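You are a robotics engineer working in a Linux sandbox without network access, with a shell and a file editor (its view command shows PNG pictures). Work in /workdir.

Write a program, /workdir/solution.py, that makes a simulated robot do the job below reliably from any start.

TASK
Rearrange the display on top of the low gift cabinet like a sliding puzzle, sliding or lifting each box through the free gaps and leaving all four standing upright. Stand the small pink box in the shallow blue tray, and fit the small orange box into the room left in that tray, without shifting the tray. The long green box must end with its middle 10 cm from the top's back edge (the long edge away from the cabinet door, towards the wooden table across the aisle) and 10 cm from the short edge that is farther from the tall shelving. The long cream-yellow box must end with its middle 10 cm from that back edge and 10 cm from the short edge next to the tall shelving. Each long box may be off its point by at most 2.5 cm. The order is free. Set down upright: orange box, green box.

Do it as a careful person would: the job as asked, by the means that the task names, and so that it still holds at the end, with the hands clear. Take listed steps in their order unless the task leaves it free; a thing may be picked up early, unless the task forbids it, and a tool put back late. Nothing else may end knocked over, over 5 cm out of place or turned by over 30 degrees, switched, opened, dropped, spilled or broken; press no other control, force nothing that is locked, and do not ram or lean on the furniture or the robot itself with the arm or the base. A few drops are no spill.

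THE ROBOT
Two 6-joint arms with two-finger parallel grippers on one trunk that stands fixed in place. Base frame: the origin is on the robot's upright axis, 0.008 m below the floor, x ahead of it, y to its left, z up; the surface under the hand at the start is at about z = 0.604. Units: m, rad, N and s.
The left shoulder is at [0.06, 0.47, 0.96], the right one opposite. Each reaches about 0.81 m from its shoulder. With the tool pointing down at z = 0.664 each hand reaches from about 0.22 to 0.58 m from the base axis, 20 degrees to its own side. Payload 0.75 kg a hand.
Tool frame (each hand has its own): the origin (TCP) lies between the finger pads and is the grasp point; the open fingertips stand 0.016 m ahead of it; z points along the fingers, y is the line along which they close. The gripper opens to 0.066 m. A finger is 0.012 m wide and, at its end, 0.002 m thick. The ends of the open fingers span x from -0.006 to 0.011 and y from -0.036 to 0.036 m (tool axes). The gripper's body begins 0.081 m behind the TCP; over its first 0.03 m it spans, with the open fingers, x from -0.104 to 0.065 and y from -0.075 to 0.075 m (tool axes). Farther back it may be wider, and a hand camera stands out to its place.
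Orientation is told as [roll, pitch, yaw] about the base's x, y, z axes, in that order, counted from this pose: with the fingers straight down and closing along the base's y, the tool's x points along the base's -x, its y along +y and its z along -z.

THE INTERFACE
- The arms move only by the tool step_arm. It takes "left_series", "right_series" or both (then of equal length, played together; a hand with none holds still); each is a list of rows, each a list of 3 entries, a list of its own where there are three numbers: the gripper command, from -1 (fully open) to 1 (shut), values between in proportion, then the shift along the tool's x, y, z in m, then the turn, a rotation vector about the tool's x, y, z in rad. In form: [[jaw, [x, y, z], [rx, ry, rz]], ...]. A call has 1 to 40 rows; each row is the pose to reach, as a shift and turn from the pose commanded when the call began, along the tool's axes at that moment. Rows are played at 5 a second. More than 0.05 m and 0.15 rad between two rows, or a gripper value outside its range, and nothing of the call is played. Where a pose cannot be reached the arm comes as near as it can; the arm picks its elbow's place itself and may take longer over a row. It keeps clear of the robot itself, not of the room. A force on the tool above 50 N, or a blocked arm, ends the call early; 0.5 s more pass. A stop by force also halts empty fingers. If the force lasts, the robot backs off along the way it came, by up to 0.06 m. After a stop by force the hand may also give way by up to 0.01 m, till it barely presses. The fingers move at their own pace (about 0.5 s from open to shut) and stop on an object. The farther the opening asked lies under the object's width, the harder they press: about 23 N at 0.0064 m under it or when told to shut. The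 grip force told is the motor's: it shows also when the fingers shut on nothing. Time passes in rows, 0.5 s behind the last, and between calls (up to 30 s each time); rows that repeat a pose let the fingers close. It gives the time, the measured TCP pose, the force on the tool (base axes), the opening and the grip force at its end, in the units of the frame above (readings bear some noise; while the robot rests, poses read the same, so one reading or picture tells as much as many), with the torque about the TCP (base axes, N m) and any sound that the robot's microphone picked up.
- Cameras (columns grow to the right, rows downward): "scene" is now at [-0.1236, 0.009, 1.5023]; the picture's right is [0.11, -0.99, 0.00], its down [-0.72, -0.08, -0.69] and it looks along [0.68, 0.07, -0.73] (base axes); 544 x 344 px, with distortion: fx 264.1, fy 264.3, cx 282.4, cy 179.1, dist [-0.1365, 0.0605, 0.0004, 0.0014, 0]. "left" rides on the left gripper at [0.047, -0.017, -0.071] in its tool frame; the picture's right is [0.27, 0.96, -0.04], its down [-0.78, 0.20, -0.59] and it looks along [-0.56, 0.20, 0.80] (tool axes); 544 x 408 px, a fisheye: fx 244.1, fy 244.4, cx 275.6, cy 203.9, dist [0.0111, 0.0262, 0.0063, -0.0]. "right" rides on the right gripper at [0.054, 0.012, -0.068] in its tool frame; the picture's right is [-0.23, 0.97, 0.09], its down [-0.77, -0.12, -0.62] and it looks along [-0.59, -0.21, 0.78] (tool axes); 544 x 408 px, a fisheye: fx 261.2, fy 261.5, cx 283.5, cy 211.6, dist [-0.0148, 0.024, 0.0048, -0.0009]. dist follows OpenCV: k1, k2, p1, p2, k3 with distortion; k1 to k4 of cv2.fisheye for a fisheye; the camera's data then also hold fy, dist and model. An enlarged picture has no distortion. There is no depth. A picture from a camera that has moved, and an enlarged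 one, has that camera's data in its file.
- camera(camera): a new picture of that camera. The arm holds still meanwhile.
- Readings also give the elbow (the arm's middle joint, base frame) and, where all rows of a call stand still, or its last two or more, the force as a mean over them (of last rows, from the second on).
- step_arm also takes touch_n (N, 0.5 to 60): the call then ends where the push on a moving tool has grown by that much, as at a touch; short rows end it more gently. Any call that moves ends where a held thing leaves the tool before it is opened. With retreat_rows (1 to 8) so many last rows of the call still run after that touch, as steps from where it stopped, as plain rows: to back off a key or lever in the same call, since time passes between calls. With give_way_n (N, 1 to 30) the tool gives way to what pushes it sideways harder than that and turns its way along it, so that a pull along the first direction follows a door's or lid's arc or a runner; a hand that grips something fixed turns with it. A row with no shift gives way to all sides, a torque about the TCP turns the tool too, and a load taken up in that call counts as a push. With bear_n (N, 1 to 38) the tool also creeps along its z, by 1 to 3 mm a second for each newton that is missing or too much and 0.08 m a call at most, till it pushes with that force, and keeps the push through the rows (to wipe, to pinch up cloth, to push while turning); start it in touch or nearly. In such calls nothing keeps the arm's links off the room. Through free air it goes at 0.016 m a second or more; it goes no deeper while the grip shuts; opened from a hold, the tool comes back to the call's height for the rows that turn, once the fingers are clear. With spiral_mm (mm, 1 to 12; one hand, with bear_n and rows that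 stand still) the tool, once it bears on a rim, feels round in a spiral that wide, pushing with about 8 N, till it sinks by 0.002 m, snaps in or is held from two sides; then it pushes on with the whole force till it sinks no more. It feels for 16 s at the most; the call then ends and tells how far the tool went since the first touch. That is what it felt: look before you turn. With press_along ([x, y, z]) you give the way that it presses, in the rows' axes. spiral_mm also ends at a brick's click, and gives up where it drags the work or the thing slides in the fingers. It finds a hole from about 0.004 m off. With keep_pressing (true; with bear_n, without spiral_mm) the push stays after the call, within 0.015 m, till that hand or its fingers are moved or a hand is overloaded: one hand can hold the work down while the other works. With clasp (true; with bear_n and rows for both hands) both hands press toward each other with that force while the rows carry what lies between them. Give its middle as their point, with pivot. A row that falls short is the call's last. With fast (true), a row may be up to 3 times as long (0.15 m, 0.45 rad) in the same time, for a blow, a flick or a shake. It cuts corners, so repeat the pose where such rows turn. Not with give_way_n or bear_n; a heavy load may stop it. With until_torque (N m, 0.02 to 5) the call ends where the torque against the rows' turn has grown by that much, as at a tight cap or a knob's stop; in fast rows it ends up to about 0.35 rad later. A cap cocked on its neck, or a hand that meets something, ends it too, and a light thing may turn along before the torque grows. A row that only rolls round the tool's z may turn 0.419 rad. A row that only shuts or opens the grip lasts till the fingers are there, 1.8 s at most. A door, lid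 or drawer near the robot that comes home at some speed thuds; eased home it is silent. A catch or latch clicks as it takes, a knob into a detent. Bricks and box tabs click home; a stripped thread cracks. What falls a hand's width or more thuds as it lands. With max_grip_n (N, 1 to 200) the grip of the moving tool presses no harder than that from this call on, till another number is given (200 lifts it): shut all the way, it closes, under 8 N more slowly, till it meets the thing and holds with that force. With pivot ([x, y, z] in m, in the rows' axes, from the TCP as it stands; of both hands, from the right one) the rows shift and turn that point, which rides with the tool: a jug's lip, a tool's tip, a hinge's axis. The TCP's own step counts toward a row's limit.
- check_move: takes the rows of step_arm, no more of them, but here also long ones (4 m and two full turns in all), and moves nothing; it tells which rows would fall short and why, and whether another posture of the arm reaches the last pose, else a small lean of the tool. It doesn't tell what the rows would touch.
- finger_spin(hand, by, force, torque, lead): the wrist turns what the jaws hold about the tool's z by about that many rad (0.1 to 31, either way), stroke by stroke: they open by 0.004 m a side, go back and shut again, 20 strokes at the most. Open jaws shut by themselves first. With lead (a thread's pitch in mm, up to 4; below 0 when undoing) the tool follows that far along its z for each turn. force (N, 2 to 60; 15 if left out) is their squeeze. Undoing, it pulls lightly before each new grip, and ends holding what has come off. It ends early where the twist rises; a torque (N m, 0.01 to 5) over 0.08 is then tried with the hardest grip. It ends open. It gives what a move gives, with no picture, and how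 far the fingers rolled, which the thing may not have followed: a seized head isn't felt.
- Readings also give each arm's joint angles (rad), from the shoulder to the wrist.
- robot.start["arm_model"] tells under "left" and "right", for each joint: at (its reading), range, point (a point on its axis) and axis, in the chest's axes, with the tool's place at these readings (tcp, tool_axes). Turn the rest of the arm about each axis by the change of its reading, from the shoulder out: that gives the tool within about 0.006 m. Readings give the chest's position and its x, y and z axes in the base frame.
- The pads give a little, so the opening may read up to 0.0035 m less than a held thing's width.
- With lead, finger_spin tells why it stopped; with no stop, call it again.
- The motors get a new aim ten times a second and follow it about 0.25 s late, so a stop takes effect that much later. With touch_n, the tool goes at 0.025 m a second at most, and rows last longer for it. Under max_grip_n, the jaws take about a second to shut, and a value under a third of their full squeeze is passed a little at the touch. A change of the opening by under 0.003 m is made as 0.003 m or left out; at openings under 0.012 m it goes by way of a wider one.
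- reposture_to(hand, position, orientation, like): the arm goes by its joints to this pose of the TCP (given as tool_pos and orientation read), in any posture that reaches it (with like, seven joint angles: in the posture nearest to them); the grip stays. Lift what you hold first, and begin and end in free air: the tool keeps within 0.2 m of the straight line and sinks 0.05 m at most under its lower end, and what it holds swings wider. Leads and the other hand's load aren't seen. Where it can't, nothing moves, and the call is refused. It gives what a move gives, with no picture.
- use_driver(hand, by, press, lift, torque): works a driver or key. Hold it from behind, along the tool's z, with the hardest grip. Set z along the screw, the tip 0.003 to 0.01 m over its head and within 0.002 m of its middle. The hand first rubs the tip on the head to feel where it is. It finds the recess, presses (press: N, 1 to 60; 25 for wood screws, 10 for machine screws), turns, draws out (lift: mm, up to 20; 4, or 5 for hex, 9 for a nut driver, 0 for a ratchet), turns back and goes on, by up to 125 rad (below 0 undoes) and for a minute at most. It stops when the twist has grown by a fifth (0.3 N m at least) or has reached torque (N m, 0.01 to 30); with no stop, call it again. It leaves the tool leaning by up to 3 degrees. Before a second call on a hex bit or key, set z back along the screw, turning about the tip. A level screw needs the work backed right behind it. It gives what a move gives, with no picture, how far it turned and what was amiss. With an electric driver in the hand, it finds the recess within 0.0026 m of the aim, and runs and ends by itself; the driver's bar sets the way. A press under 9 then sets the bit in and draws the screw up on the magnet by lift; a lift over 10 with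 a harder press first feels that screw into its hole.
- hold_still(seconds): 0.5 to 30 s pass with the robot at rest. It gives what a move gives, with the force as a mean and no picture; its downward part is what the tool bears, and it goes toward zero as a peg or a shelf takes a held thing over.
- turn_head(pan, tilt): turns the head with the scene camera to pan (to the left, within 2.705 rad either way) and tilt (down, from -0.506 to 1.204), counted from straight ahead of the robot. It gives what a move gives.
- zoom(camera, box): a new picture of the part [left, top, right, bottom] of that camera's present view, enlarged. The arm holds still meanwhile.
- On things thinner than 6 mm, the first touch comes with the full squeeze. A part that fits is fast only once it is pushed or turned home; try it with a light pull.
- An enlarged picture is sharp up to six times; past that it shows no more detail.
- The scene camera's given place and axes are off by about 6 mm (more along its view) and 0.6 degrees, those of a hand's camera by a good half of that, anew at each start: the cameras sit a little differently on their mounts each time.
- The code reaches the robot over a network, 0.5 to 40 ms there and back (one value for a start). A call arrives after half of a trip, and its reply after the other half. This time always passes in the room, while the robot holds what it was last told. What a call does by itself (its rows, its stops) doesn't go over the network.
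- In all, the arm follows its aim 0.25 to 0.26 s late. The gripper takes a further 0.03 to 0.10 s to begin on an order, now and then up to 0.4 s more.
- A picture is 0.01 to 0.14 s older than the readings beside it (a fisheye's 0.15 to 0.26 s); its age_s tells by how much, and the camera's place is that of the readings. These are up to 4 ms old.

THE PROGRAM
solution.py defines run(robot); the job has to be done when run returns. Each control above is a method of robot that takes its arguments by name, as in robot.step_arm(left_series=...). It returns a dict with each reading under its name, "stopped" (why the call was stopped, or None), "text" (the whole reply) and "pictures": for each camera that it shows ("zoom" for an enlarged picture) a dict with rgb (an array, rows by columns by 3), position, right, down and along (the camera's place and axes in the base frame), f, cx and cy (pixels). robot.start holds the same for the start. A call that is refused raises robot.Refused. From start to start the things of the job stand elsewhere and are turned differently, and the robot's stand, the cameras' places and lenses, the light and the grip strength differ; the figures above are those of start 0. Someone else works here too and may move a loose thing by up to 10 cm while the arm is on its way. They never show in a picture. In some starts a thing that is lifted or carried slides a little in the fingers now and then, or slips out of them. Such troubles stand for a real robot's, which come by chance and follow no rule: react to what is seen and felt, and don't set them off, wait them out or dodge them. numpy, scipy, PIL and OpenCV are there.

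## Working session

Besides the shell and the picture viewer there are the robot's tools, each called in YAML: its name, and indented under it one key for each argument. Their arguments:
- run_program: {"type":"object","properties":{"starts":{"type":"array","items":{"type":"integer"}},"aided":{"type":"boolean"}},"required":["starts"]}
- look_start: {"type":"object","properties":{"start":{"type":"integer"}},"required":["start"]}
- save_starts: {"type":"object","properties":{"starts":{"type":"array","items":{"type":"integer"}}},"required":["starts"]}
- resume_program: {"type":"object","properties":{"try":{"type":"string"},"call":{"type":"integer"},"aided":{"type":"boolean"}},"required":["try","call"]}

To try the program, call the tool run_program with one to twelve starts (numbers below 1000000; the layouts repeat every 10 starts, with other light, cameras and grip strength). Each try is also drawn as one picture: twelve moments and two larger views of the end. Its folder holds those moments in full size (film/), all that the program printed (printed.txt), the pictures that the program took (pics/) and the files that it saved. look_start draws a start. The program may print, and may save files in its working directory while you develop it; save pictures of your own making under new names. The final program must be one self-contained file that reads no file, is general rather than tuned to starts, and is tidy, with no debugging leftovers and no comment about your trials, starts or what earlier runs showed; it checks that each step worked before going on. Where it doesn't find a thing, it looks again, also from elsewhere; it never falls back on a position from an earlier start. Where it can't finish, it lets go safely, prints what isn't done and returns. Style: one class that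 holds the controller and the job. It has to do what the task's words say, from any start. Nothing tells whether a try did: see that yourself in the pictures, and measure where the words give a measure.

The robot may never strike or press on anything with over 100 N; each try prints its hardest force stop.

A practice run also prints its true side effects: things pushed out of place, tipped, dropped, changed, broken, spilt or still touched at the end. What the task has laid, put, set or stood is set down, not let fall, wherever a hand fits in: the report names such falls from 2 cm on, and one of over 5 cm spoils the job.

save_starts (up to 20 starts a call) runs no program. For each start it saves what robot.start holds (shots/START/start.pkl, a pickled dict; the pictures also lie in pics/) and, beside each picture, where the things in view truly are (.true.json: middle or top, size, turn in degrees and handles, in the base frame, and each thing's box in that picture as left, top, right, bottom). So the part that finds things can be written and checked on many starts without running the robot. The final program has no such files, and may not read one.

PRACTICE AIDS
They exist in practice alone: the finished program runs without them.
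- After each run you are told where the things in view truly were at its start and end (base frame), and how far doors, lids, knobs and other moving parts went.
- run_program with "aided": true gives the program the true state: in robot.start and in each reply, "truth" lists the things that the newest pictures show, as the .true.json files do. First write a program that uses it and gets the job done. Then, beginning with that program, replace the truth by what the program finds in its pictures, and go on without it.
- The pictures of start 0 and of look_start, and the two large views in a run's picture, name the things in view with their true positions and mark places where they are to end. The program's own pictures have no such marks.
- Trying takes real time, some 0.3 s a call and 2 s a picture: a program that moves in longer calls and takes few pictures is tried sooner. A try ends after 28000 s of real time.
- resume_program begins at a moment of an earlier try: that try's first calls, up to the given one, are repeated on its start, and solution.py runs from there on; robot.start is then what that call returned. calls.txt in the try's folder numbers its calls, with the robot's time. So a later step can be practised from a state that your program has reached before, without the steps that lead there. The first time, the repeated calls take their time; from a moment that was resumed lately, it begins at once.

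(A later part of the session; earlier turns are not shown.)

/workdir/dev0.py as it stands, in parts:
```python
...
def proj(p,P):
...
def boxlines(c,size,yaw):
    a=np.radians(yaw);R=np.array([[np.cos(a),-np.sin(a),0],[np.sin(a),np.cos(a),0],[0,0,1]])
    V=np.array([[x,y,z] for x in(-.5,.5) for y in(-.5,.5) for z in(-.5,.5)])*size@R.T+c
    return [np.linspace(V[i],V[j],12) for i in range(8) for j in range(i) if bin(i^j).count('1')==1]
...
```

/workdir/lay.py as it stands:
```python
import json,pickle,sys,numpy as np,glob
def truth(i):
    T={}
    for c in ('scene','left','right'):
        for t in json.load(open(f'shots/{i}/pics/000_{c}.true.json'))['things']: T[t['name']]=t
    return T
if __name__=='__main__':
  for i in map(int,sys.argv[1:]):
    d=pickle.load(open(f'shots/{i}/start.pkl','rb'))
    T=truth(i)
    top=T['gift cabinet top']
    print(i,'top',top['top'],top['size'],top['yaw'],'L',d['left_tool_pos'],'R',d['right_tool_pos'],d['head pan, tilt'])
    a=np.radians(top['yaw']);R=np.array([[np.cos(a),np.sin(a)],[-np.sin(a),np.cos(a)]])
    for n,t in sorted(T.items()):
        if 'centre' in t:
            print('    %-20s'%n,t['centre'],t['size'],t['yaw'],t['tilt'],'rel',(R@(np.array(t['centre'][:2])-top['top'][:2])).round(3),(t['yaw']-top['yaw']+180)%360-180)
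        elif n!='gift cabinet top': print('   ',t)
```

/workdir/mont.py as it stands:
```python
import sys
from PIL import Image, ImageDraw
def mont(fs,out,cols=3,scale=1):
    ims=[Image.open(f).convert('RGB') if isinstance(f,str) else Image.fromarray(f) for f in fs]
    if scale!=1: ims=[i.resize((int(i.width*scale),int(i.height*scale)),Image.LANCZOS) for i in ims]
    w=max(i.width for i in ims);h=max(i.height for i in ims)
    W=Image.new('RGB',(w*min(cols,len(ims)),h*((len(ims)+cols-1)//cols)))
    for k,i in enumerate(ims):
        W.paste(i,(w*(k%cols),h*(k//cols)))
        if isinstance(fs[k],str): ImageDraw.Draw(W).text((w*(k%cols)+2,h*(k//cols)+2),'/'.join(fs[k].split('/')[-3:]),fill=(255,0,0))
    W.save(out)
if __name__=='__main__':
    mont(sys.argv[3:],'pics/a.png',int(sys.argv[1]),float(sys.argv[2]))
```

View /workdir/pics/a.png

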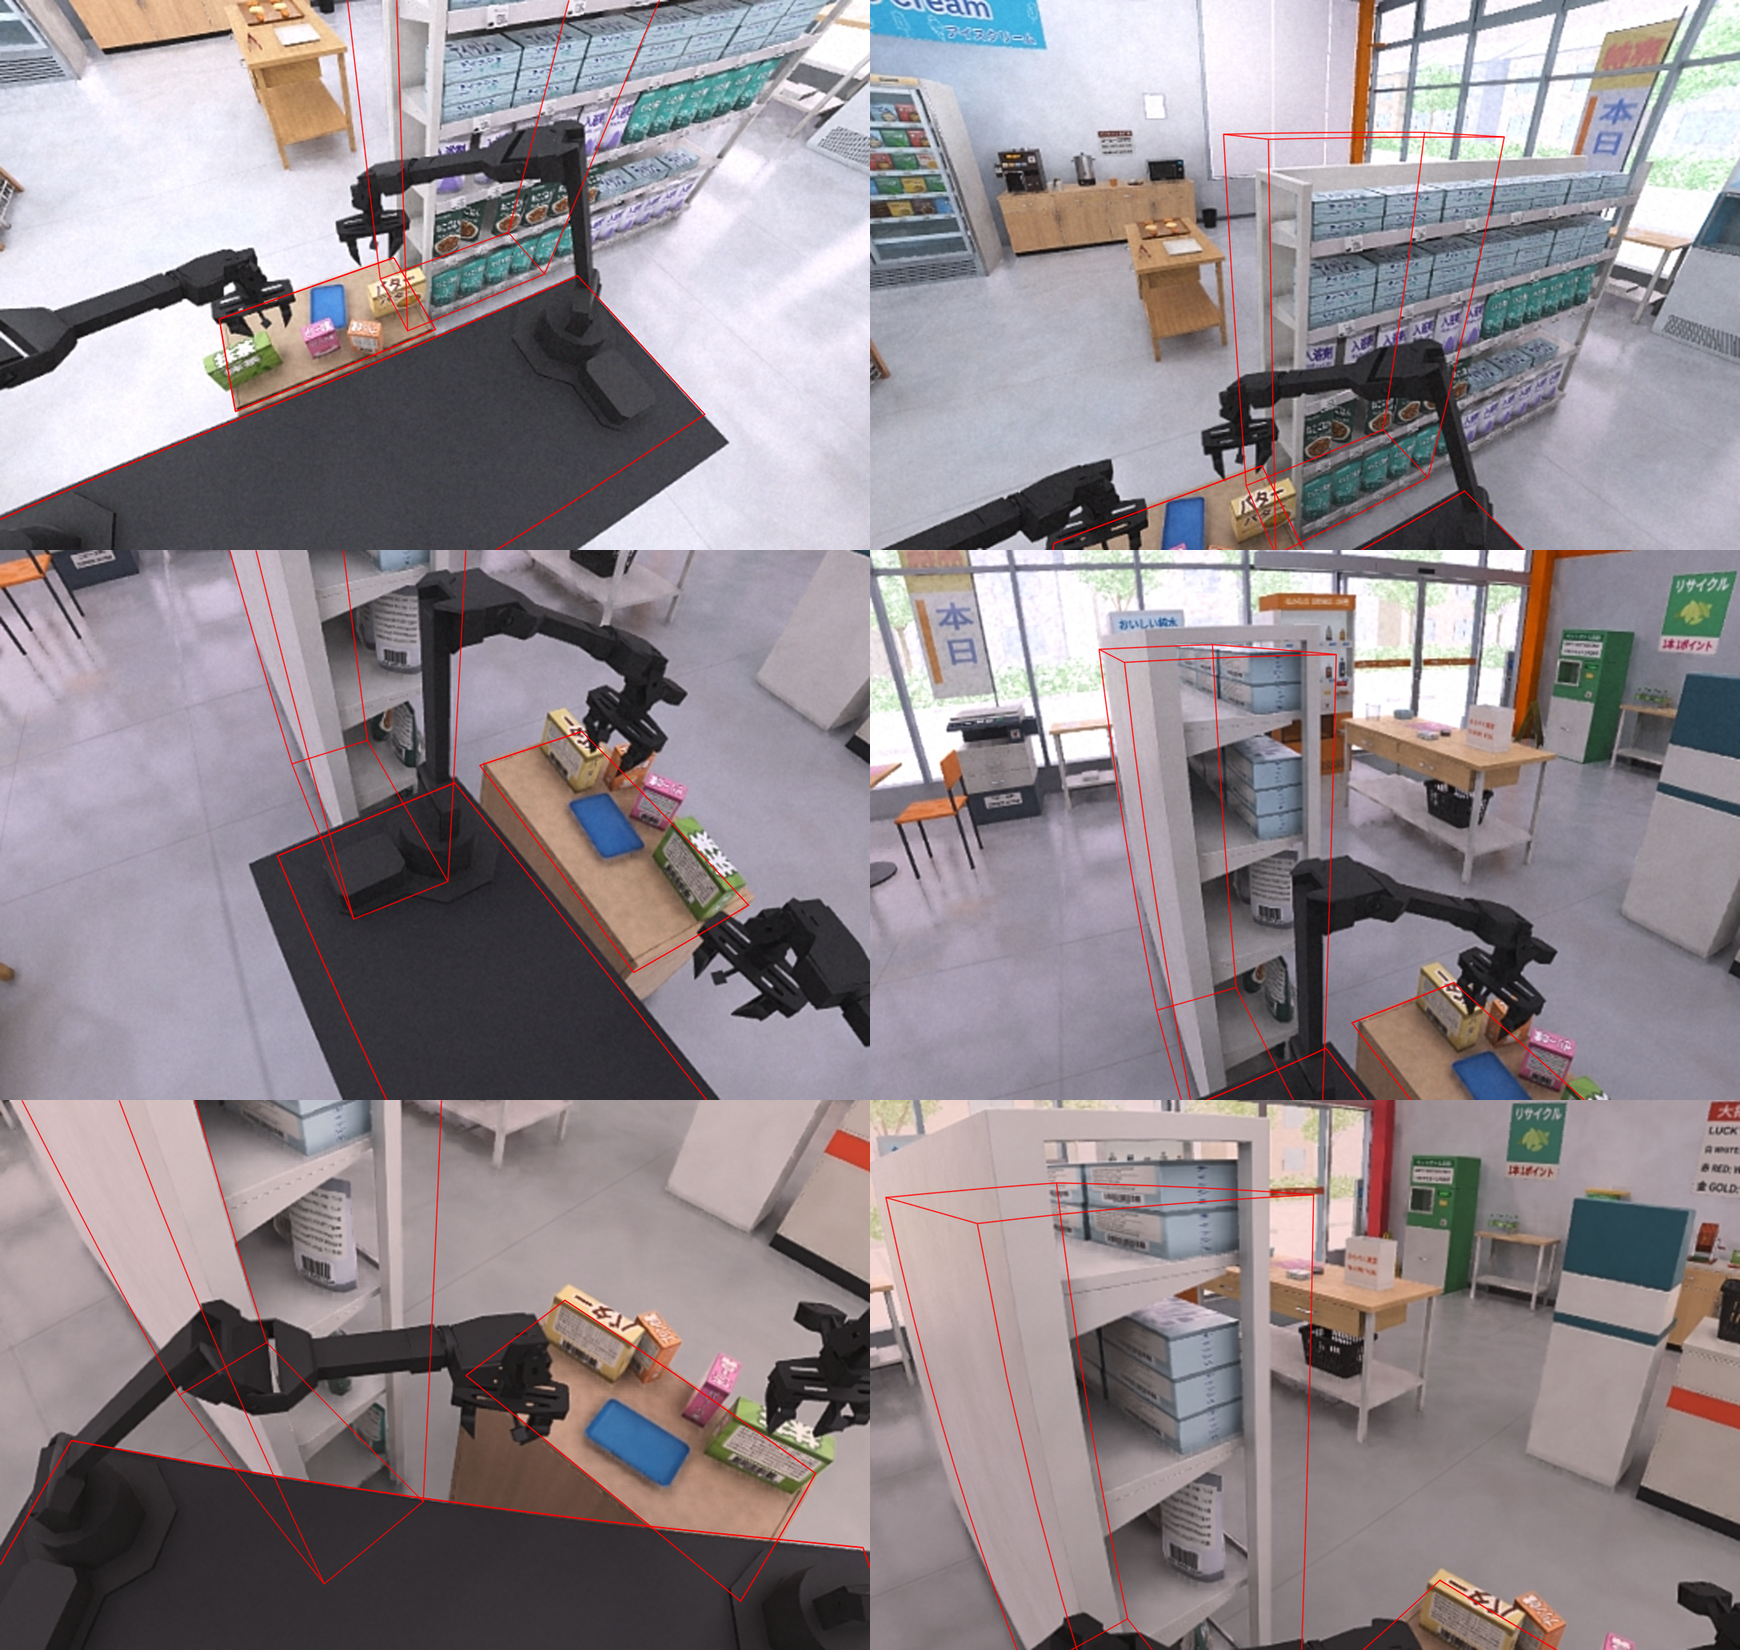

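```bash
cd /workdir; cat > t2.py <<'E'
from dev0 import *
A=[];B=[]
for name,obs in (('front',((3,(264,187)),(4,(280,125)),(6,(249,187)))),('back',((3,(243,160)),(4,(172,125)),(6,(104,187))))):
  A=[];B=[]
  for st,px in obs:
    L=pickle.load(open(f'runs/004_start{st}/log.pkl','rb'))
    top=[t for t in L[0]['truth'] if 'top' in t][0]; s=top['size'][0]/.56
    a=np.radians(top['yaw']);M=np.array([[np.cos(a),np.sin(a)],[-np.sin(a),np.cos(a)]])
    p=L[3]['pictures']['scene']
    x=cv2.undistortPoints(np.array([[px]],float),np.array([[p['f'],0,p['cx']],[0,p['fy'],p['cy']],[0,0,1]]),p['dist'])[0,0]
    d=M@(x[0]*p['right']+x[1]*p['down']+p['along'])[:2]; o=M@(p['position'][:2]-top['top'][:2])/s
    n=np.array([-d[1],d[0]])/np.linalg.norm(d);A.append(n);B.append(n@o)
    if name=='front':
      for r in L[1:]: print(r['pictures']['scene']['position'],r['pictures']['scene']['along'])
  print(name,np.linalg.lstsq(np.array(A),np.array(B),rcond=None)[:2])
E
python3 t2.py
cat > solution.py <<'E'
import numpy as np, pickle
from scipy.spatial.transform import Rotation as Rot
DOWN=np.diag([-1.,1,-1])
SH={'left':np.array([.06,.47,.96]),'right':np.array([.06,-.47,.96])}
SG={'left':-1,'right':1}
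def ik(h,p,R):
    w=p-0.2*R[:,2]-SH[h]; az=np.arctan2(w[1],w[0]); r=np.hypot(w[0],w[1]); d=np.linalg.norm(w)
    a,b=.3059,.3
    if d>.6: return None
    g=np.arctan2(r,w[2]); al=g-np.arccos((a*a+d*d-b*b)/(2*a*d)); be=g+np.arccos((b*b+d*d-a*a)/(2*b*d))
    e=Rot.from_matrix(Rot.from_euler('ZY',[az,be]).as_matrix().T@R).as_euler('ZYZ')
    return np.array([az,al-.1974,be-al+.1974,*e])
def run(robot):
    log=[robot.start]
    st={'r':robot.start}
    def call(name,**k):
        r=getattr(robot,name)(**k)
        r['call']=name; r['cmd']={h:(c[0].copy(),c[1].copy()) for h,c in cmd.items()}
        log.append(r)
        if 'left_tool_pos' in r: st['r']=r
        if r['stopped']: print('STOP',r['stopped'])
        return r
    def pose(h):
        r=st['r']
        return np.array(r[h+'_tool_pos']),Rot.from_euler('xyz',r[h+'_orientation']).as_matrix()@DOWN
    cmd={h:pose(h) for h in SH}
    def ori(yaw,pitch): return Rot.from_euler('xyz',[0,pitch,yaw]).as_matrix()@DOWN
    def move(h,p,R,jaw=-1):
        p0,R0=cmd[h]
        d=R0.T@(np.array(p)-p0); w=Rot.from_matrix(R0.T@R).as_rotvec()
        n=int(max(np.linalg.norm(d)/0.03,np.linalg.norm(w)/0.13))+1
        rows=[[jaw,list(d*(i+1)/n),list(w*(i+1)/n)] for i in range(n)]
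        rows+=[rows[-1]]*2
        cmd[h]=(np.array(p),R)
        return call('step_arm',**{h+'_series':rows})
    T={t['name'].split()[0]:t for t in robot.start['truth']}
    top=T['gift']; c=np.array(top['top']); s=top['size'][0]/.56
    def head(k=2.7,at=None):
        p=st['cam']; X=np.array([p['right'],p['down'],p['along']])@((c+[0,0,.04] if at is None else at)-p['position'])
        x,y=X[:2]/X[2]*p['f']+[p['cx'],p['cy']]
        call('zoom',camera='scene',box=[int(x-272/k),int(y-172/k),int(x+272/k),int(y+172/k)])
    d=c-[-0.13,0,1.49]
    call('turn_head',pan=float(np.arctan2(c[1],c[0]+.2)),tilt=float(np.arctan2(-d[2],np.hypot(*d[:2]))))
    st['cam']=call('camera',camera='scene')['pictures']['scene']
    head(2.0)
    park={'left':[.30,.47,1.0],'right':[.30,-.47,1.0]}
    if c[1]<-.3: park={'left':[.24,.1,1.0],'right':[.12,-.72,1.0]}
    for h in park: move(h,park[h],DOWN)
    call('camera',camera='scene')
    head(2.4)
    for n in ('jelly','matcha','butter'): head(5,np.array(T[n]['centre']))
    rng=np.random.default_rng(int(c[0]*1e4))
    for h in park:
        if c[1]<-.3 and h=='left': continue
        for n in ('matcha','jelly','coin','pudding','butter'):
            t=T[n]; yaw=np.radians(t['yaw'])+(np.pi/2 if n=='coin' else 0)
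            v=np.array(t['centre'])-SH[h]; az=np.arctan2(v[1],v[0])
            yaw=az+(yaw-az+np.pi/2)%np.pi-np.pi/2
            for pitch in (0,-.25,-.5):
                p=np.array([*t['centre'][:2],c[2]+.12*s+.045]); R=ori(yaw,pitch); q=ik(h,p,R)
                if q is not None and q[1]<1.15: break
            else: continue
            move(h,p+[0,0,.1],R); call('camera',camera=h)
            move(h,p,R); call('camera',camera=h)
            if n=='jelly':
                for k in range(8):
                    move(h,p+[0,0,.02]+rng.normal(size=3)*.008,R)
            move(h,p+[0,0,.06],R); call('camera',camera=h)
        move(h,park[h],DOWN)
        for jaw in (-1,-.5,0,1):
            move(h,park[h],DOWN,jaw); call('camera',camera=h)
    pickle.dump(log,open('log.pkl','wb'))
E
```

```text
[-0.131  -0.0038  1.4916] [ 0.5812 -0.0296 -0.8132]
[-0.1354 -0.0339  1.4956] [ 0.5625 -0.2664 -0.7827]
[-0.1185 -0.0419  1.5405] [ 0.8316 -0.3939 -0.3915]
[-0.143   0.0412  1.4916] [ 0.4893  0.3156 -0.813 ]
[-0.1687  0.0691  1.4953] [ 0.3007  0.542  -0.7848]
[-0.1595  0.0857  1.5405] [ 0.4464  0.8048 -0.3911]
[-0.1398 -0.0359  1.4917] [ 0.5139 -0.2749 -0.8126]
[-0.1287  0.0122  1.4955] [ 0.6148  0.0958 -0.7829]
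[-0.1101  0.0151  1.5407] [ 0.9099  0.1419 -0.3897]
front (array([0.42958293, 0.20298265]), array([6.81821568e-05]))
back (array([0.45338886, 0.5242076 ]), array([0.00014064]))
```

run_program:
  starts: [0,1,2,3,4,5,6,7,8,9]
  aided: true

```text
start 0: the program ran to its end; ended at 91 s after 92 calls; force stops 0; side effects: none; picture: runs/005_start0/film.png
truly, at the start (base frame, m): jelly mix box middle [0.332, 0.121, 0.657], turned -93.0 degrees; coin dish middle [0.464, 0.086, 0.611], turned -179.0 degrees; pudding mix box middle [0.334, 0.014, 0.657], turned -83.0 degrees; butter biscuits box middle [0.348, -0.137, 0.662], turned -72.0 degrees; gift cabinet top top [0.43, 0.094, 0.604], turned -89.0 degrees; matcha wafers box middle [0.31, 0.278, 0.662], turned -89.0 degrees
truly, at the end (base frame, m): jelly mix box middle [0.332, 0.121, 0.657], turned -93.0 degrees; coin dish middle [0.464, 0.086, 0.611], turned -179.0 degrees; pudding mix box middle [0.334, 0.014, 0.657], turned -83.0 degrees; butter biscuits box middle [0.348, -0.137, 0.662], turned -72.0 degrees; gift cabinet top top [0.43, 0.094, 0.604], turned -89.0 degrees; matcha wafers box middle [0.31, 0.278, 0.662], turned -89.0 degrees; tissues box middle [0.696, -0.492, 1.047], turned -88.0 degrees; tissues box middle [0.696, -0.492, 1.105], turned -89.0 degrees; tissues box middle [0.696, -0.492, 1.163], turned -90.0 degrees
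truly, parts that move: gift cabinet door turns from 0 (shut) to 105 (open) degrees: 0 at the start, 0 to 0 on the way, 0 at the end

start 1: the program ran to its end; ended at 81 s after 78 calls; force stops 0; side effects: none; picture: runs/005_start1/film.png
truly, at the start (base frame, m): jelly mix box middle [0.328, 0.144, 0.629], turned -21.0 degrees; coin dish middle [0.51, 0.101, 0.584], turned 94.0 degrees; pudding mix box middle [0.326, 0.048, 0.629], turned -11.0 degrees; butter biscuits box middle [0.378, -0.093, 0.634], turned -84.0 degrees; gift cabinet top top [0.433, 0.094, 0.578], turned -92.0 degrees; matcha wafers box middle [0.381, 0.278, 0.634], turned -103.0 degrees
truly, at the end (base frame, m): jelly mix box middle [0.328, 0.144, 0.629], turned -21.0 degrees; coin dish middle [0.51, 0.101, 0.584], turned 94.0 degrees; pudding mix box middle [0.326, 0.048, 0.629], turned -11.0 degrees; butter biscuits box middle [0.378, -0.093, 0.634], turned -84.0 degrees; gift cabinet top top [0.433, 0.094, 0.578], turned -92.0 degrees; matcha wafers box middle [0.381, 0.278, 0.634], turned -103.0 degrees; tissues box middle [0.664, -0.488, 1.009], turned -91.0 degrees; tissues box middle [0.664, -0.488, 1.065], turned -92.0 degrees; tissues box middle [0.664, -0.488, 1.122], turned -93.0 degrees; bath salts pouch middle [0.638, -0.443, 0.812], turned -91.0 degrees; bath salts pouch middle [0.651, -0.552, 0.812], turned -135.0 degrees; tissues box middle [0.658, -0.72, 1.009], turned -93.0 degrees; tissues box middle [0.658, -0.72, 1.065], turned -92.0 degrees

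start 2: the program ran to its end; ended at 78 s after 78 calls; force stops 0; side effects: none; picture: runs/005_start2/film.png
truly, at the start (base frame, m): jelly mix box middle [0.295, 0.174, 0.643], turned -86.0 degrees; coin dish middle [0.5, 0.107, 0.597], turned 76.0 degrees; pudding mix box middle [0.302, 0.08, 0.643], turned -89.0 degrees; butter biscuits box middle [0.382, 0.018, 0.648], turned -83.0 degrees; gift cabinet top top [0.427, 0.129, 0.59], turned -86.0 degrees; matcha wafers box middle [0.374, 0.314, 0.648], turned -92.0 degrees
truly, at the end (base frame, m): jelly mix box middle [0.295, 0.174, 0.643], turned -86.0 degrees; coin dish middle [0.5, 0.107, 0.597], turned 76.0 degrees; pudding mix box middle [0.302, 0.08, 0.643], turned -89.0 degrees; butter biscuits box middle [0.382, 0.018, 0.648], turned -83.0 degrees; gift cabinet top top [0.427, 0.129, 0.59], turned -86.0 degrees; matcha wafers box middle [0.374, 0.314, 0.648], turned -92.0 degrees; tissues box middle [0.721, -0.445, 1.034], turned -85.0 degrees; tissues box middle [0.721, -0.445, 1.092], turned -86.0 degrees; tissues box middle [0.721, -0.445, 1.15], turned -87.0 degrees

start 3: the program ran to its end; ended at 81 s after 80 calls; force stops 0; side effects: none; picture: runs/005_start3/film.png
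truly, at the start (base frame, m): jelly mix box middle [0.393, -0.013, 0.629], turned -89.0 degrees; coin dish middle [0.511, -0.061, 0.584], turned 165.0 degrees; pudding mix box middle [0.346, -0.124, 0.629], turned 56.0 degrees; butter biscuits box middle [0.44, -0.254, 0.634], turned -91.0 degrees; gift cabinet top top [0.472, -0.033, 0.578], turned -90.0 degrees; matcha wafers box middle [0.409, 0.185, 0.634], turned -84.0 degrees
truly, at the end (base frame, m): jelly mix box middle [0.393, -0.013, 0.629], turned -89.0 degrees; coin dish middle [0.511, -0.061, 0.584], turned 165.0 degrees; pudding mix box middle [0.346, -0.124, 0.629], turned 56.0 degrees; butter biscuits box middle [0.44, -0.254, 0.634], turned -91.0 degrees; gift cabinet top top [0.472, -0.033, 0.578], turned -90.0 degrees; matcha wafers box middle [0.409, 0.185, 0.634], turned -84.0 degrees; tissues box middle [0.72, -0.605, 1.007], turned -89.0 degrees; tissues box middle [0.72, -0.605, 1.063], turned -90.0 degrees
truly, parts that move: gift cabinet door turns from 0 (shut) to 105 (open) degrees: 0 at the start, 0 to 0 on the way, 0 at the end

start 4: the program ran to its end; ended at 63 s after 66 calls; force stops 0; side effects: none; picture: runs/005_start4/film.png
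truly, at the start (base frame, m): jelly mix box middle [0.614, 0.416, 0.695], turned 118.0 degrees; coin dish middle [0.497, 0.449, 0.645], turned 78.0 degrees; pudding mix box middle [0.638, 0.537, 0.695], turned -16.0 degrees; butter biscuits box middle [0.543, 0.649, 0.7], turned 82.0 degrees; gift cabinet top top [0.514, 0.454, 0.638], turned 86.0 degrees; matcha wafers box middle [0.545, 0.242, 0.7], turned 78.0 degrees
truly, at the end (base frame, m): jelly mix box middle [0.614, 0.416, 0.695], turned 118.0 degrees; coin dish middle [0.497, 0.449, 0.645], turned 78.0 degrees; pudding mix box middle [0.638, 0.537, 0.695], turned -16.0 degrees; butter biscuits box middle [0.543, 0.649, 0.7], turned 82.0 degrees; gift cabinet top top [0.514, 0.454, 0.638], turned 86.0 degrees; matcha wafers box middle [0.545, 0.242, 0.7], turned 78.0 degrees

start 5: the program ran to its end; ended at 86 s after 86 calls; force stops 0; side effects: none; picture: runs/005_start5/film.png
truly, at the start (base frame, m): jelly mix box middle [0.304, 0.114, 0.647], turned 105.0 degrees; coin dish middle [0.508, 0.089, 0.602], turned -165.0 degrees; pudding mix box middle [0.325, -0.068, 0.647], turned -124.0 degrees; butter biscuits box middle [0.42, -0.149, 0.652], turned -85.0 degrees; gift cabinet top top [0.422, 0.067, 0.595], turned -86.0 degrees; matcha wafers box middle [0.355, 0.203, 0.652], turned -72.0 degrees
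truly, at the end (base frame, m): jelly mix box middle [0.304, 0.114, 0.647], turned 105.0 degrees; coin dish middle [0.508, 0.089, 0.602], turned -165.0 degrees; pudding mix box middle [0.325, -0.068, 0.647], turned -124.0 degrees; butter biscuits box middle [0.42, -0.149, 0.652], turned -85.0 degrees; gift cabinet top top [0.422, 0.067, 0.595], turned -86.0 degrees; matcha wafers box middle [0.355, 0.203, 0.652], turned -72.0 degrees; tissues box middle [0.715, -0.492, 1.03], turned -85.0 degrees; tissues box middle [0.715, -0.492, 1.087], turned -85.0 degrees; bath salts pouch middle [0.7, -0.465, 0.831], turned -59.0 degrees; tissues box middle [0.715, -0.492, 1.144], turned -87.0 degrees
truly, parts that move: gift cabinet door turns from 0 (shut) to 105 (open) degrees: 0 at the start, 0 to 0 on the way, 0 at the end

start 6: the program ran to its end; ended at 57 s after 57 calls; force stops 0; side effects: none; picture: runs/005_start6/film.png
truly, at the start (base frame, m): jelly mix box middle [0.538, -0.484, 0.713], turned -29.0 degrees; coin dish middle [0.43, -0.337, 0.661], turned -123.0 degrees; pudding mix box middle [0.632, -0.369, 0.713], turned 29.0 degrees; butter biscuits box middle [0.645, -0.245, 0.718], turned 54.0 degrees; gift cabinet top top [0.478, -0.356, 0.654], turned 51.0 degrees; matcha wafers box middle [0.418, -0.567, 0.718], turned 68.0 degrees
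truly, at the end (base frame, m): jelly mix box middle [0.538, -0.484, 0.713], turned -29.0 degrees; coin dish middle [0.43, -0.337, 0.661], turned -123.0 degrees; pudding mix box middle [0.632, -0.369, 0.713], turned 29.0 degrees; butter biscuits box middle [0.645, -0.245, 0.718], turned 54.0 degrees; gift cabinet top top [0.478, -0.356, 0.654], turned 51.0 degrees; matcha wafers box middle [0.418, -0.567, 0.718], turned 68.0 degrees

start 7: the program ran to its end; ended at 70 s after 66 calls; force stops 0; side effects: none; picture: runs/005_start7/film.png
truly, at the start (base frame, m): jelly mix box middle [0.376, 0.211, 0.654], turned -102.0 degrees; coin dish middle [0.57, 0.153, 0.607], turned -79.0 degrees; pudding mix box middle [0.373, 0.108, 0.654], turned -74.0 degrees; butter biscuits box middle [0.472, -0.048, 0.659], turned -86.0 degrees; gift cabinet top top [0.472, 0.12, 0.6], turned -87.0 degrees; matcha wafers box middle [0.446, 0.35, 0.659], turned -87.0 degrees
truly, at the end (base frame, m): jelly mix box middle [0.376, 0.211, 0.654], turned -102.0 degrees; coin dish middle [0.57, 0.153, 0.607], turned -79.0 degrees; pudding mix box middle [0.373, 0.108, 0.654], turned -74.0 degrees; butter biscuits box middle [0.472, -0.048, 0.659], turned -86.0 degrees; gift cabinet top top [0.472, 0.12, 0.6], turned -87.0 degrees; matcha wafers box middle [0.446, 0.35, 0.659], turned -87.0 degrees

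start 8: the program ran to its end; ended at 86 s after 86 calls; force stops 0; side effects: none; picture: runs/005_start8/film.png
truly, at the start (base frame, m): jelly mix box middle [0.327, -0.035, 0.638], turned -82.0 degrees; coin dish middle [0.498, -0.095, 0.593], turned 173.0 degrees; pudding mix box middle [0.333, -0.127, 0.638], turned -94.0 degrees; butter biscuits box middle [0.41, -0.288, 0.643], turned -95.0 degrees; gift cabinet top top [0.464, -0.088, 0.586], turned -89.0 degrees; matcha wafers box middle [0.44, 0.122, 0.643], turned -88.0 degrees
truly, at the end (base frame, m): jelly mix box middle [0.327, -0.035, 0.638], turned -82.0 degrees; coin dish middle [0.498, -0.095, 0.593], turned 173.0 degrees; pudding mix box middle [0.333, -0.127, 0.638], turned -94.0 degrees; butter biscuits box middle [0.41, -0.288, 0.643], turned -95.0 degrees; gift cabinet top top [0.464, -0.088, 0.586], turned -89.0 degrees; matcha wafers box middle [0.44, 0.122, 0.643], turned -88.0 degrees
truly, parts that move: gift cabinet door turns from 0 (shut) to 105 (open) degrees: 0 at the start, 0 to 0 on the way, 0 at the end

start 9: the program ran to its end; ended at 77 s after 72 calls; force stops 0; side effects: none; picture: runs/005_start9/film.png
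truly, at the start (base frame, m): jelly mix box middle [0.328, 0.136, 0.623], turned -168.0 degrees; coin dish middle [0.471, 0.126, 0.578], turned 4.0 degrees; pudding mix box middle [0.327, 0.066, 0.623], turned 177.0 degrees; butter biscuits box middle [0.444, -0.059, 0.628], turned -84.0 degrees; gift cabinet top top [0.427, 0.095, 0.572], turned -85.0 degrees; matcha wafers box middle [0.289, 0.291, 0.628], turned -83.0 degrees
truly, at the end (base frame, m): jelly mix box middle [0.328, 0.136, 0.623], turned -168.0 degrees; coin dish middle [0.471, 0.126, 0.578], turned 4.0 degrees; pudding mix box middle [0.327, 0.066, 0.623], turned 177.0 degrees; butter biscuits box middle [0.444, -0.059, 0.628], turned -84.0 degrees; gift cabinet top top [0.427, 0.095, 0.572], turned -85.0 degrees; matcha wafers box middle [0.289, 0.291, 0.628], turned -83.0 degrees; tissues box middle [0.721, -0.456, 1.002], turned -84.0 degrees; tissues box middle [0.721, -0.456, 1.058], turned -85.0 degrees; tissues box middle [0.721, -0.456, 1.114], turned -86.0 degrees; bath salts pouch middle [0.691, -0.414, 0.805], turned -85.0 degrees
```

```bash
cd /workdir; cat > t3.py <<'E'
import pickle,numpy as np
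exec(open('runs/005_start0/solution.py').read().split('def run')[0])
np.set_printoptions(precision=1,suppress=True,linewidth=200)
for st in range(10):
  L=pickle.load(open(f'runs/005_start{st}/log.pkl','rb'))
  for h in ('left','right'):
    def Q(r): 
        q=np.array(r[h+'_joint angles'])[[0,1,3,4,5,6]]; q[[0,3,5]]*=SG[h]; return q
    def Qp(r): return ik(h,np.array(r[h+'_tool_pos']),Rot.from_euler('xyz',r[h+'_orientation']).as_matrix()@DOWN)
    q0=Q(L[0]); c0=None; D=[];E=[]
    if st==0: print((Qp(L[0])-q0)*1e3)
    for r in L[1:]:
        if r['call']!='step_arm': continue
        qc=ik(h,*r['cmd'][h]); q=Q(r)
        if qc is not None and c0 is not None and np.abs(qc-c0).max()>1e-6:
            if st==0 and h=='left': print((q-q0)*1e3,(qc-q)*1e3,r[h+'_force'])
            D.append(q-q0);E.append(qc-q)
        q0=q;c0=qc
    D=np.array(D)*1e3;E=np.array(E)*1e3
    if len(D)<5: continue
    P=np.array([np.median(E[D[:,j]>15,j]) for j in range(6)]);M=np.array([np.median(E[D[:,j]<-15,j]) for j in range(6)])
    print(st,h,'dead',(P-M)/2,'bias',(P+M)/2)
E
python3 t3.py 2>/dev/null; python3 -c "
from mont import mont
import glob
mont([sorted(glob.glob(f'runs/005_start{i}/pics/*zoom.png'))[1] for i in range(1,10)],'pics/a.png')"
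```

```text
[-0.9 -2.4  2.2 -0.4 -0.3 -2.6]
[-649.  429.   45.   14. -476.  887.] [-5.9  9.4 -8.  -9.   0.3  8.4] [-7.7, 8.4, 1.7]
[  -4.  272.   49.    1. -335.    4.] [ -1.9  11.4   8.7 -10.   -4.6   4.4] [3.3, -1.5, 5.8]
[   2. -143.  -12.    0.  192.   -2.] [ -3.9 -21.   -4.5 -10.    4.    6.4] [-0.4, 0.9, -9.5]
[-255.  222. -569.    6.  324. -185.] [ -2.8   8.8 -13.2 -16.    5.9   7.4] [-9.3, 12.6, -0.6]
[  -3.  195.   38.    3. -242.   -4.] [  0.2   6.3   8.5 -19.   -4.2  11.4] [0.6, -1.8, 5.4]
[ -2. -33.  72.   0.  -4.  -5.] [ -3.1 -31.8   7.5 -19.   -0.1  11.1] [9.8, -11.9, -6.7]
[  5.  18. -72.   0.  28.   7.] [  2.9   3.9  -6.8 -19.    4.5  15. ] [-9.9, 10.8, 3.2]
[ -9.  -2.  38.   0. -19. -12.] [ -5.  -20.2   6.2 -19.   -1.3  10.1] [9.5, -9.1, -3.6]
[  2.   2. -31.   0.  24.   5.] [  3.  -10.2  -7.3 -19.    7.1  15.2] [-6.3, 6.9, -1.1]
[-19. -34.  68.   0. -22. -23.] [ -4.2 -28.2   4.4 -19.    1.4  12. ] [9.3, -9.6, -6.7]
[ 14.   2. -56.   0.  33.  18.] [  1.2   1.4 -10.8 -19.    8.   13.4] [-8.5, 9.9, 2.2]
[  5.  12. -59.   2.  44.   5.] [  2.1   7.6 -10.7 -21.    4.6  14.3] [-10.2, 11.4, 2.9]
[-14.  16.  35.  -2. -58. -16.] [ -4.4   5.8   3.4 -19.   -0.6   9.7] [2.7, -2.6, 5.5]
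[ 16. -70.   0.   2. 108.  20.] [  2.2 -28.2  -9.1 -21.    7.9  12.4] [0.9, -2.8, -8.2]
[ 148.  295. -751.   -9.  424.   92.] [  3.   11.9 -19.9 -12.   10.6  -0.7] [-18.6, 17.2, -1.2]
[   2.  140.   63.    0. -211.    0.] [  1.    6.6   3.1 -12.    0.9  -0.7] [1.5, -3.2, 4.4]
[  2. -47. -19.   0. 117.   0.] [ -1.  -37.8  -9.6 -12.    7.1  -0.7] [-1.6, 1.6, -6.8]
[-269. -150.  134.    4.   11. -377.] [ -1.7 -41.6   8.1 -16.   -2.    1.9] [13.0, -20.0, -3.0]
[   0.  106.   75.    0. -220.    0.] [ -1.7   2.2   5.5 -16.   -4.1   1.9] [2.3, -4.8, 4.2]
[  0. -57. -14.   0. 120.   0.] [ -1.7 -39.6  -7.6 -16.    1.8   1.9] [-1.3, 2.3, -7.4]
[ -75.  143. -401.  -91. -265. -229.] [ -3.4   4.1 -19.  -14.4  -0.8  -2.6] [-12.6, 25.5, 0.9]
[   0.  150.   33.  -12. -192.   18.] [ -3.4  -2.7   7.  -20.6 -10.1   6.2] [-3.0, 4.0, 5.2]
[  0. -51.  -7.   7. 104. -11.] [ -3.4 -49.9   2.6 -16.4  -5.    1.4] [1.1, -1.7, -8.4]
[ 1105. -1421.  1358.    73.   514.  -186.] [-2.  -6.9 -9.1  7.   5.5 -9. ] [1.4, -1.6, -7.7]
0 left dead [ 2.8 19.1  8.3 10.7  3.4  1.9] bias [ -0.6 -12.8  -2.5  -3.7   2.3   6.5]
[-0.3 -2.3  1.3 -1.3  0.9  2. ]
0 right dead [ 2.2 22.4  6.   1.8  2.5  3.9] bias [  0.2 -11.8   0.7  10.2   1.7   0.4]
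1 left dead [ 2.6 20.   7.5  8.4  1.3  3.4] bias [  0.5 -12.6   1.8 -13.1  -1.5   4.6]
1 right dead [ -6.8  11.2  -1.9 -11.5   4.7   5. ] bias [  9.2 -13.5   5.9  -6.5   3.9  12.2]
2 left dead [ 2.  20.   1.4  nan  2.6  2.6] bias [ -0.8 -13.    7.    nan  -1.9   8.8]
2 right dead [-5.  14.   6.1 -1.8  3.4 11. ] bias [  9.  -12.   -0.4  -3.8   0.5  10. ]
3 left dead [-0.5 19.6  2.9 14.5  4.4  4.5] bias [ -2.2 -13.2   1.9   8.5  -3.5   1.8]
3 right dead [-1.2 18.3  6.1  0.2  5.2  2.3] bias [  4.3 -11.1   0.9   2.7  -2.6   1.3]
4 left dead [ 2.9 22.4  5.5  nan  3.2  4.1] bias [ -1.5 -20.    6.4   nan  -3.7  -4.2]
5 left dead [ 1.8 17.2  8.2 11.   4.7  2.1] bias [ -0.   -9.    1.  -10.   -2.2  11.1]
5 right dead [ 2.8 19.1  6.5  0.2  4.2  2.1] bias [  0.5 -11.9   2.2   2.5  -1.8  -0.5]
6 right dead [ 1.9 19.2  7.4  nan  3.9  1.1] bias [  1.1 -18.6   5.3   nan  -3.6   3.8]
7 left dead [ 2.8 20.9  4.7 -1.   3.9  3.7] bias [  1.5 -11.7   2.7  -0.   -3.9   2.2]
7 right dead [-8.8  9.6 -7.9  nan -0.1 12.6] bias [10.2 -6.3  2.8  nan  3.  18.4]
8 left dead [ 1.8 19.6  4.8 11.2  3.   2.3] bias [-0.2 -9.8  1.7  0.3 -1.4  0.1]
8 right dead [ 1.5 19.9  4.5  nan  4.8  5.7] bias [-1.6 -9.5 -0.7  nan -1.8  3.6]
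9 left dead [ 3.1 20.6  4.6  nan  3.6  3.5] bias [ -2.1 -14.    1.3   nan  -1.1   6.7]
9 right dead [-4.9 14.5  3.2 -1.1  0.4 -1. ] bias [  7.1   0.6 -10.9  -2.3   6.1   0.6]
```

View /workdir/pics/a.png

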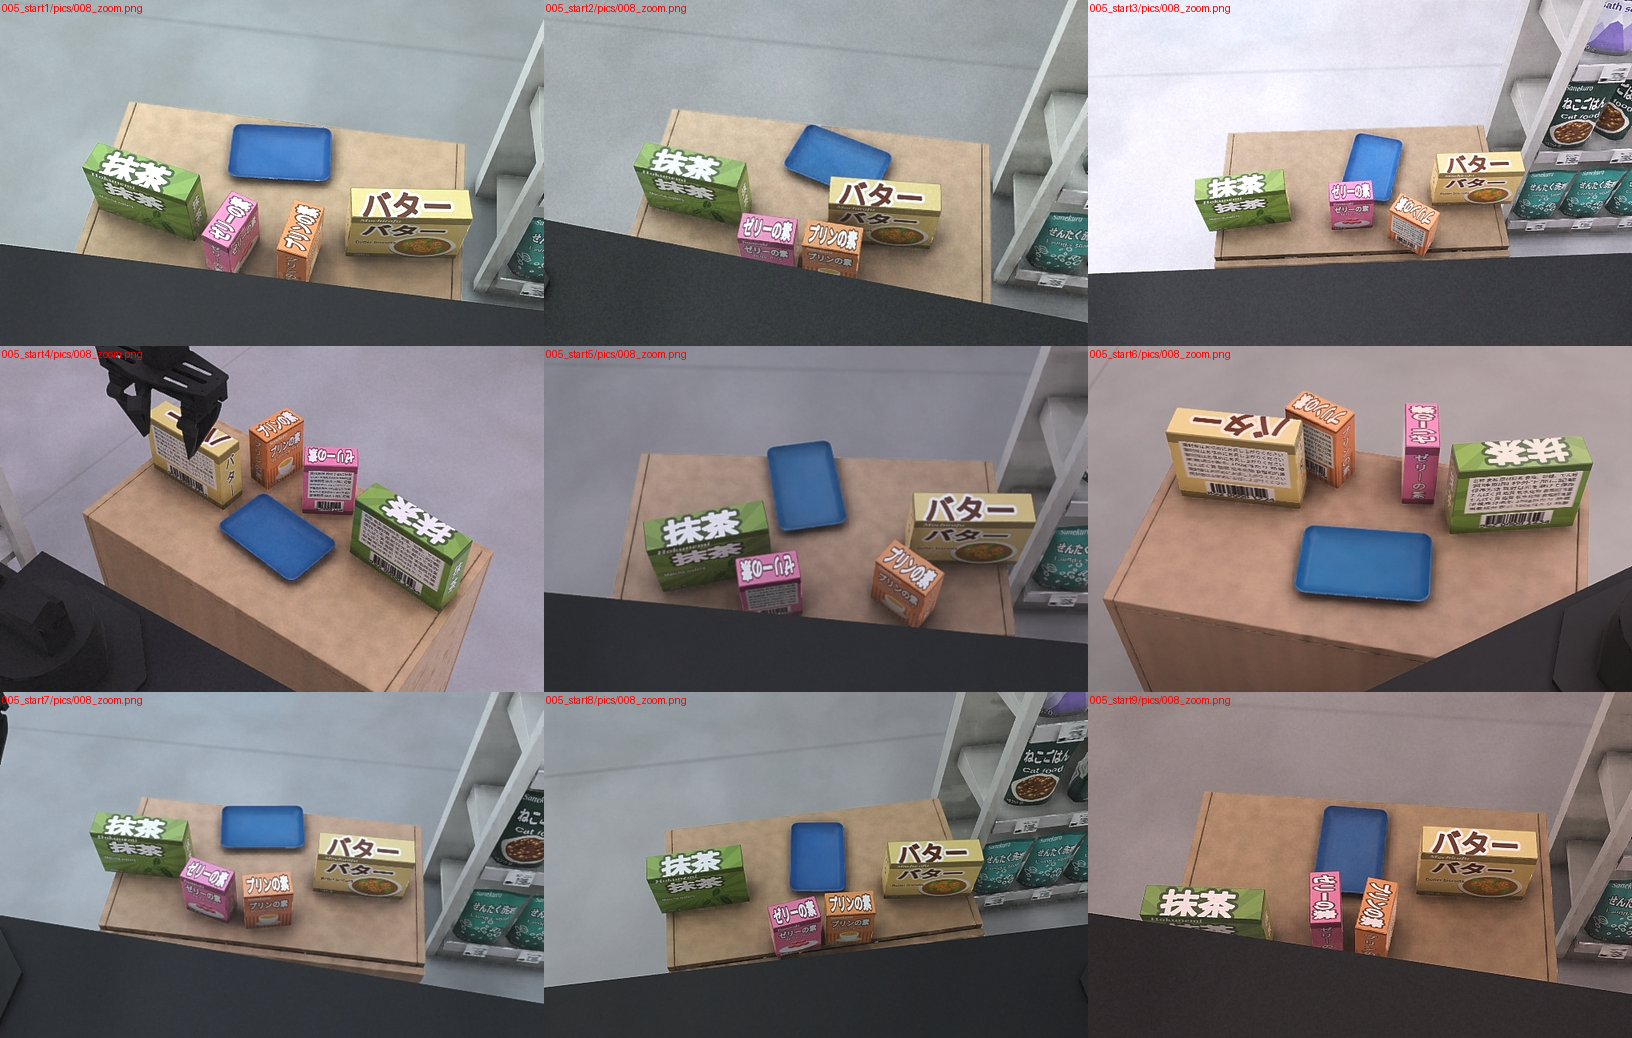

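```bash
cd /workdir; python3 -c "import matplotlib; print(matplotlib.__version__)"; cat > t4.py <<'E'
from dev0 import *
from mont import mont
from lay import truth
ims=[]
col={'gift':(150,110,60),'jelly':(255,0,200),'coin':(0,100,255),'pudding':(255,60,0),'butter':(220,220,0),'matcha':(0,180,0)}
def plot(p,T,er,tag):
    lab=np.zeros(p['rgb'].shape[:2],np.uint8); names=[]
    T=[t for t in T if t['name'].split()[0] in col]
    T.sort(key=lambda t:-9 if 'top' in t else -8 if 'coin' in t['name'] else -np.linalg.norm(p['position']-t['centre']))
    for t in T:
        L=boxlines(t['top'],[*t['size'],0],t['yaw']) if 'top' in t else boxlines(t['centre'],t['size'],t['yaw'])
        names.append(t['name'].split()[0]); cv2.fillConvexPoly(lab,cv2.convexHull(proj(p,np.vstack(L)).astype(np.int32)),len(names))
    g=np.log(cv2.GaussianBlur(p['rgb'].astype(np.float32),(0,0),1)+8)
    a=g[...,0]-g[...,1]; b=g[...,1]-g[...,2]
    im=np.full((400,400,3),255,np.uint8)
    for k in range(0,400,40): im[k]=im[:,k]=225
    im[200]=im[:,200]=128
    for k,n in enumerate(['bg']+names):
        m=(cv2.erode((lab==k).astype(np.uint8),np.ones((er,er)))>0)&(p['rgb'].max(2)>65)
        x=np.clip(200+a[m]*200,0,399).astype(int);y=np.clip(200-b[m]*200,0,399).astype(int)
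        i=np.random.permutation(len(x))[:700]
        im[y[i],x[i]]=col.get(n,(0,0,0))
    cv2.putText(im,tag,(5,20),0,.6,(0,0,0))
    return im
for st in range(10):
    L=pickle.load(open(f'runs/005_start{st}/log.pkl','rb'))
    p=[r['pictures']['zoom'] for r in L if 'zoom' in r['pictures']][1]
    ims.append(plot(p,L[0]['truth'],13,f'{st} head'))
    if st in(0,3,4,5,6,9):
        p=[r['pictures'][h] for r in L[1:] for h in ('left','right') if h in r['pictures']][3]
        ims.append(plot(p,L[0]['truth'],25,f'{st} hand'))
mont(ims,'pics/a.png',4)
E
python3 t4.py
```

```text
Traceback (most recent call last):
  File "<string>", line 1, in <module>
    import matplotlib; print(matplotlib.__version__)
    ^^^^^^^^^^^^^^^^^
ModuleNotFoundError: No module named 'matplotlib'
```

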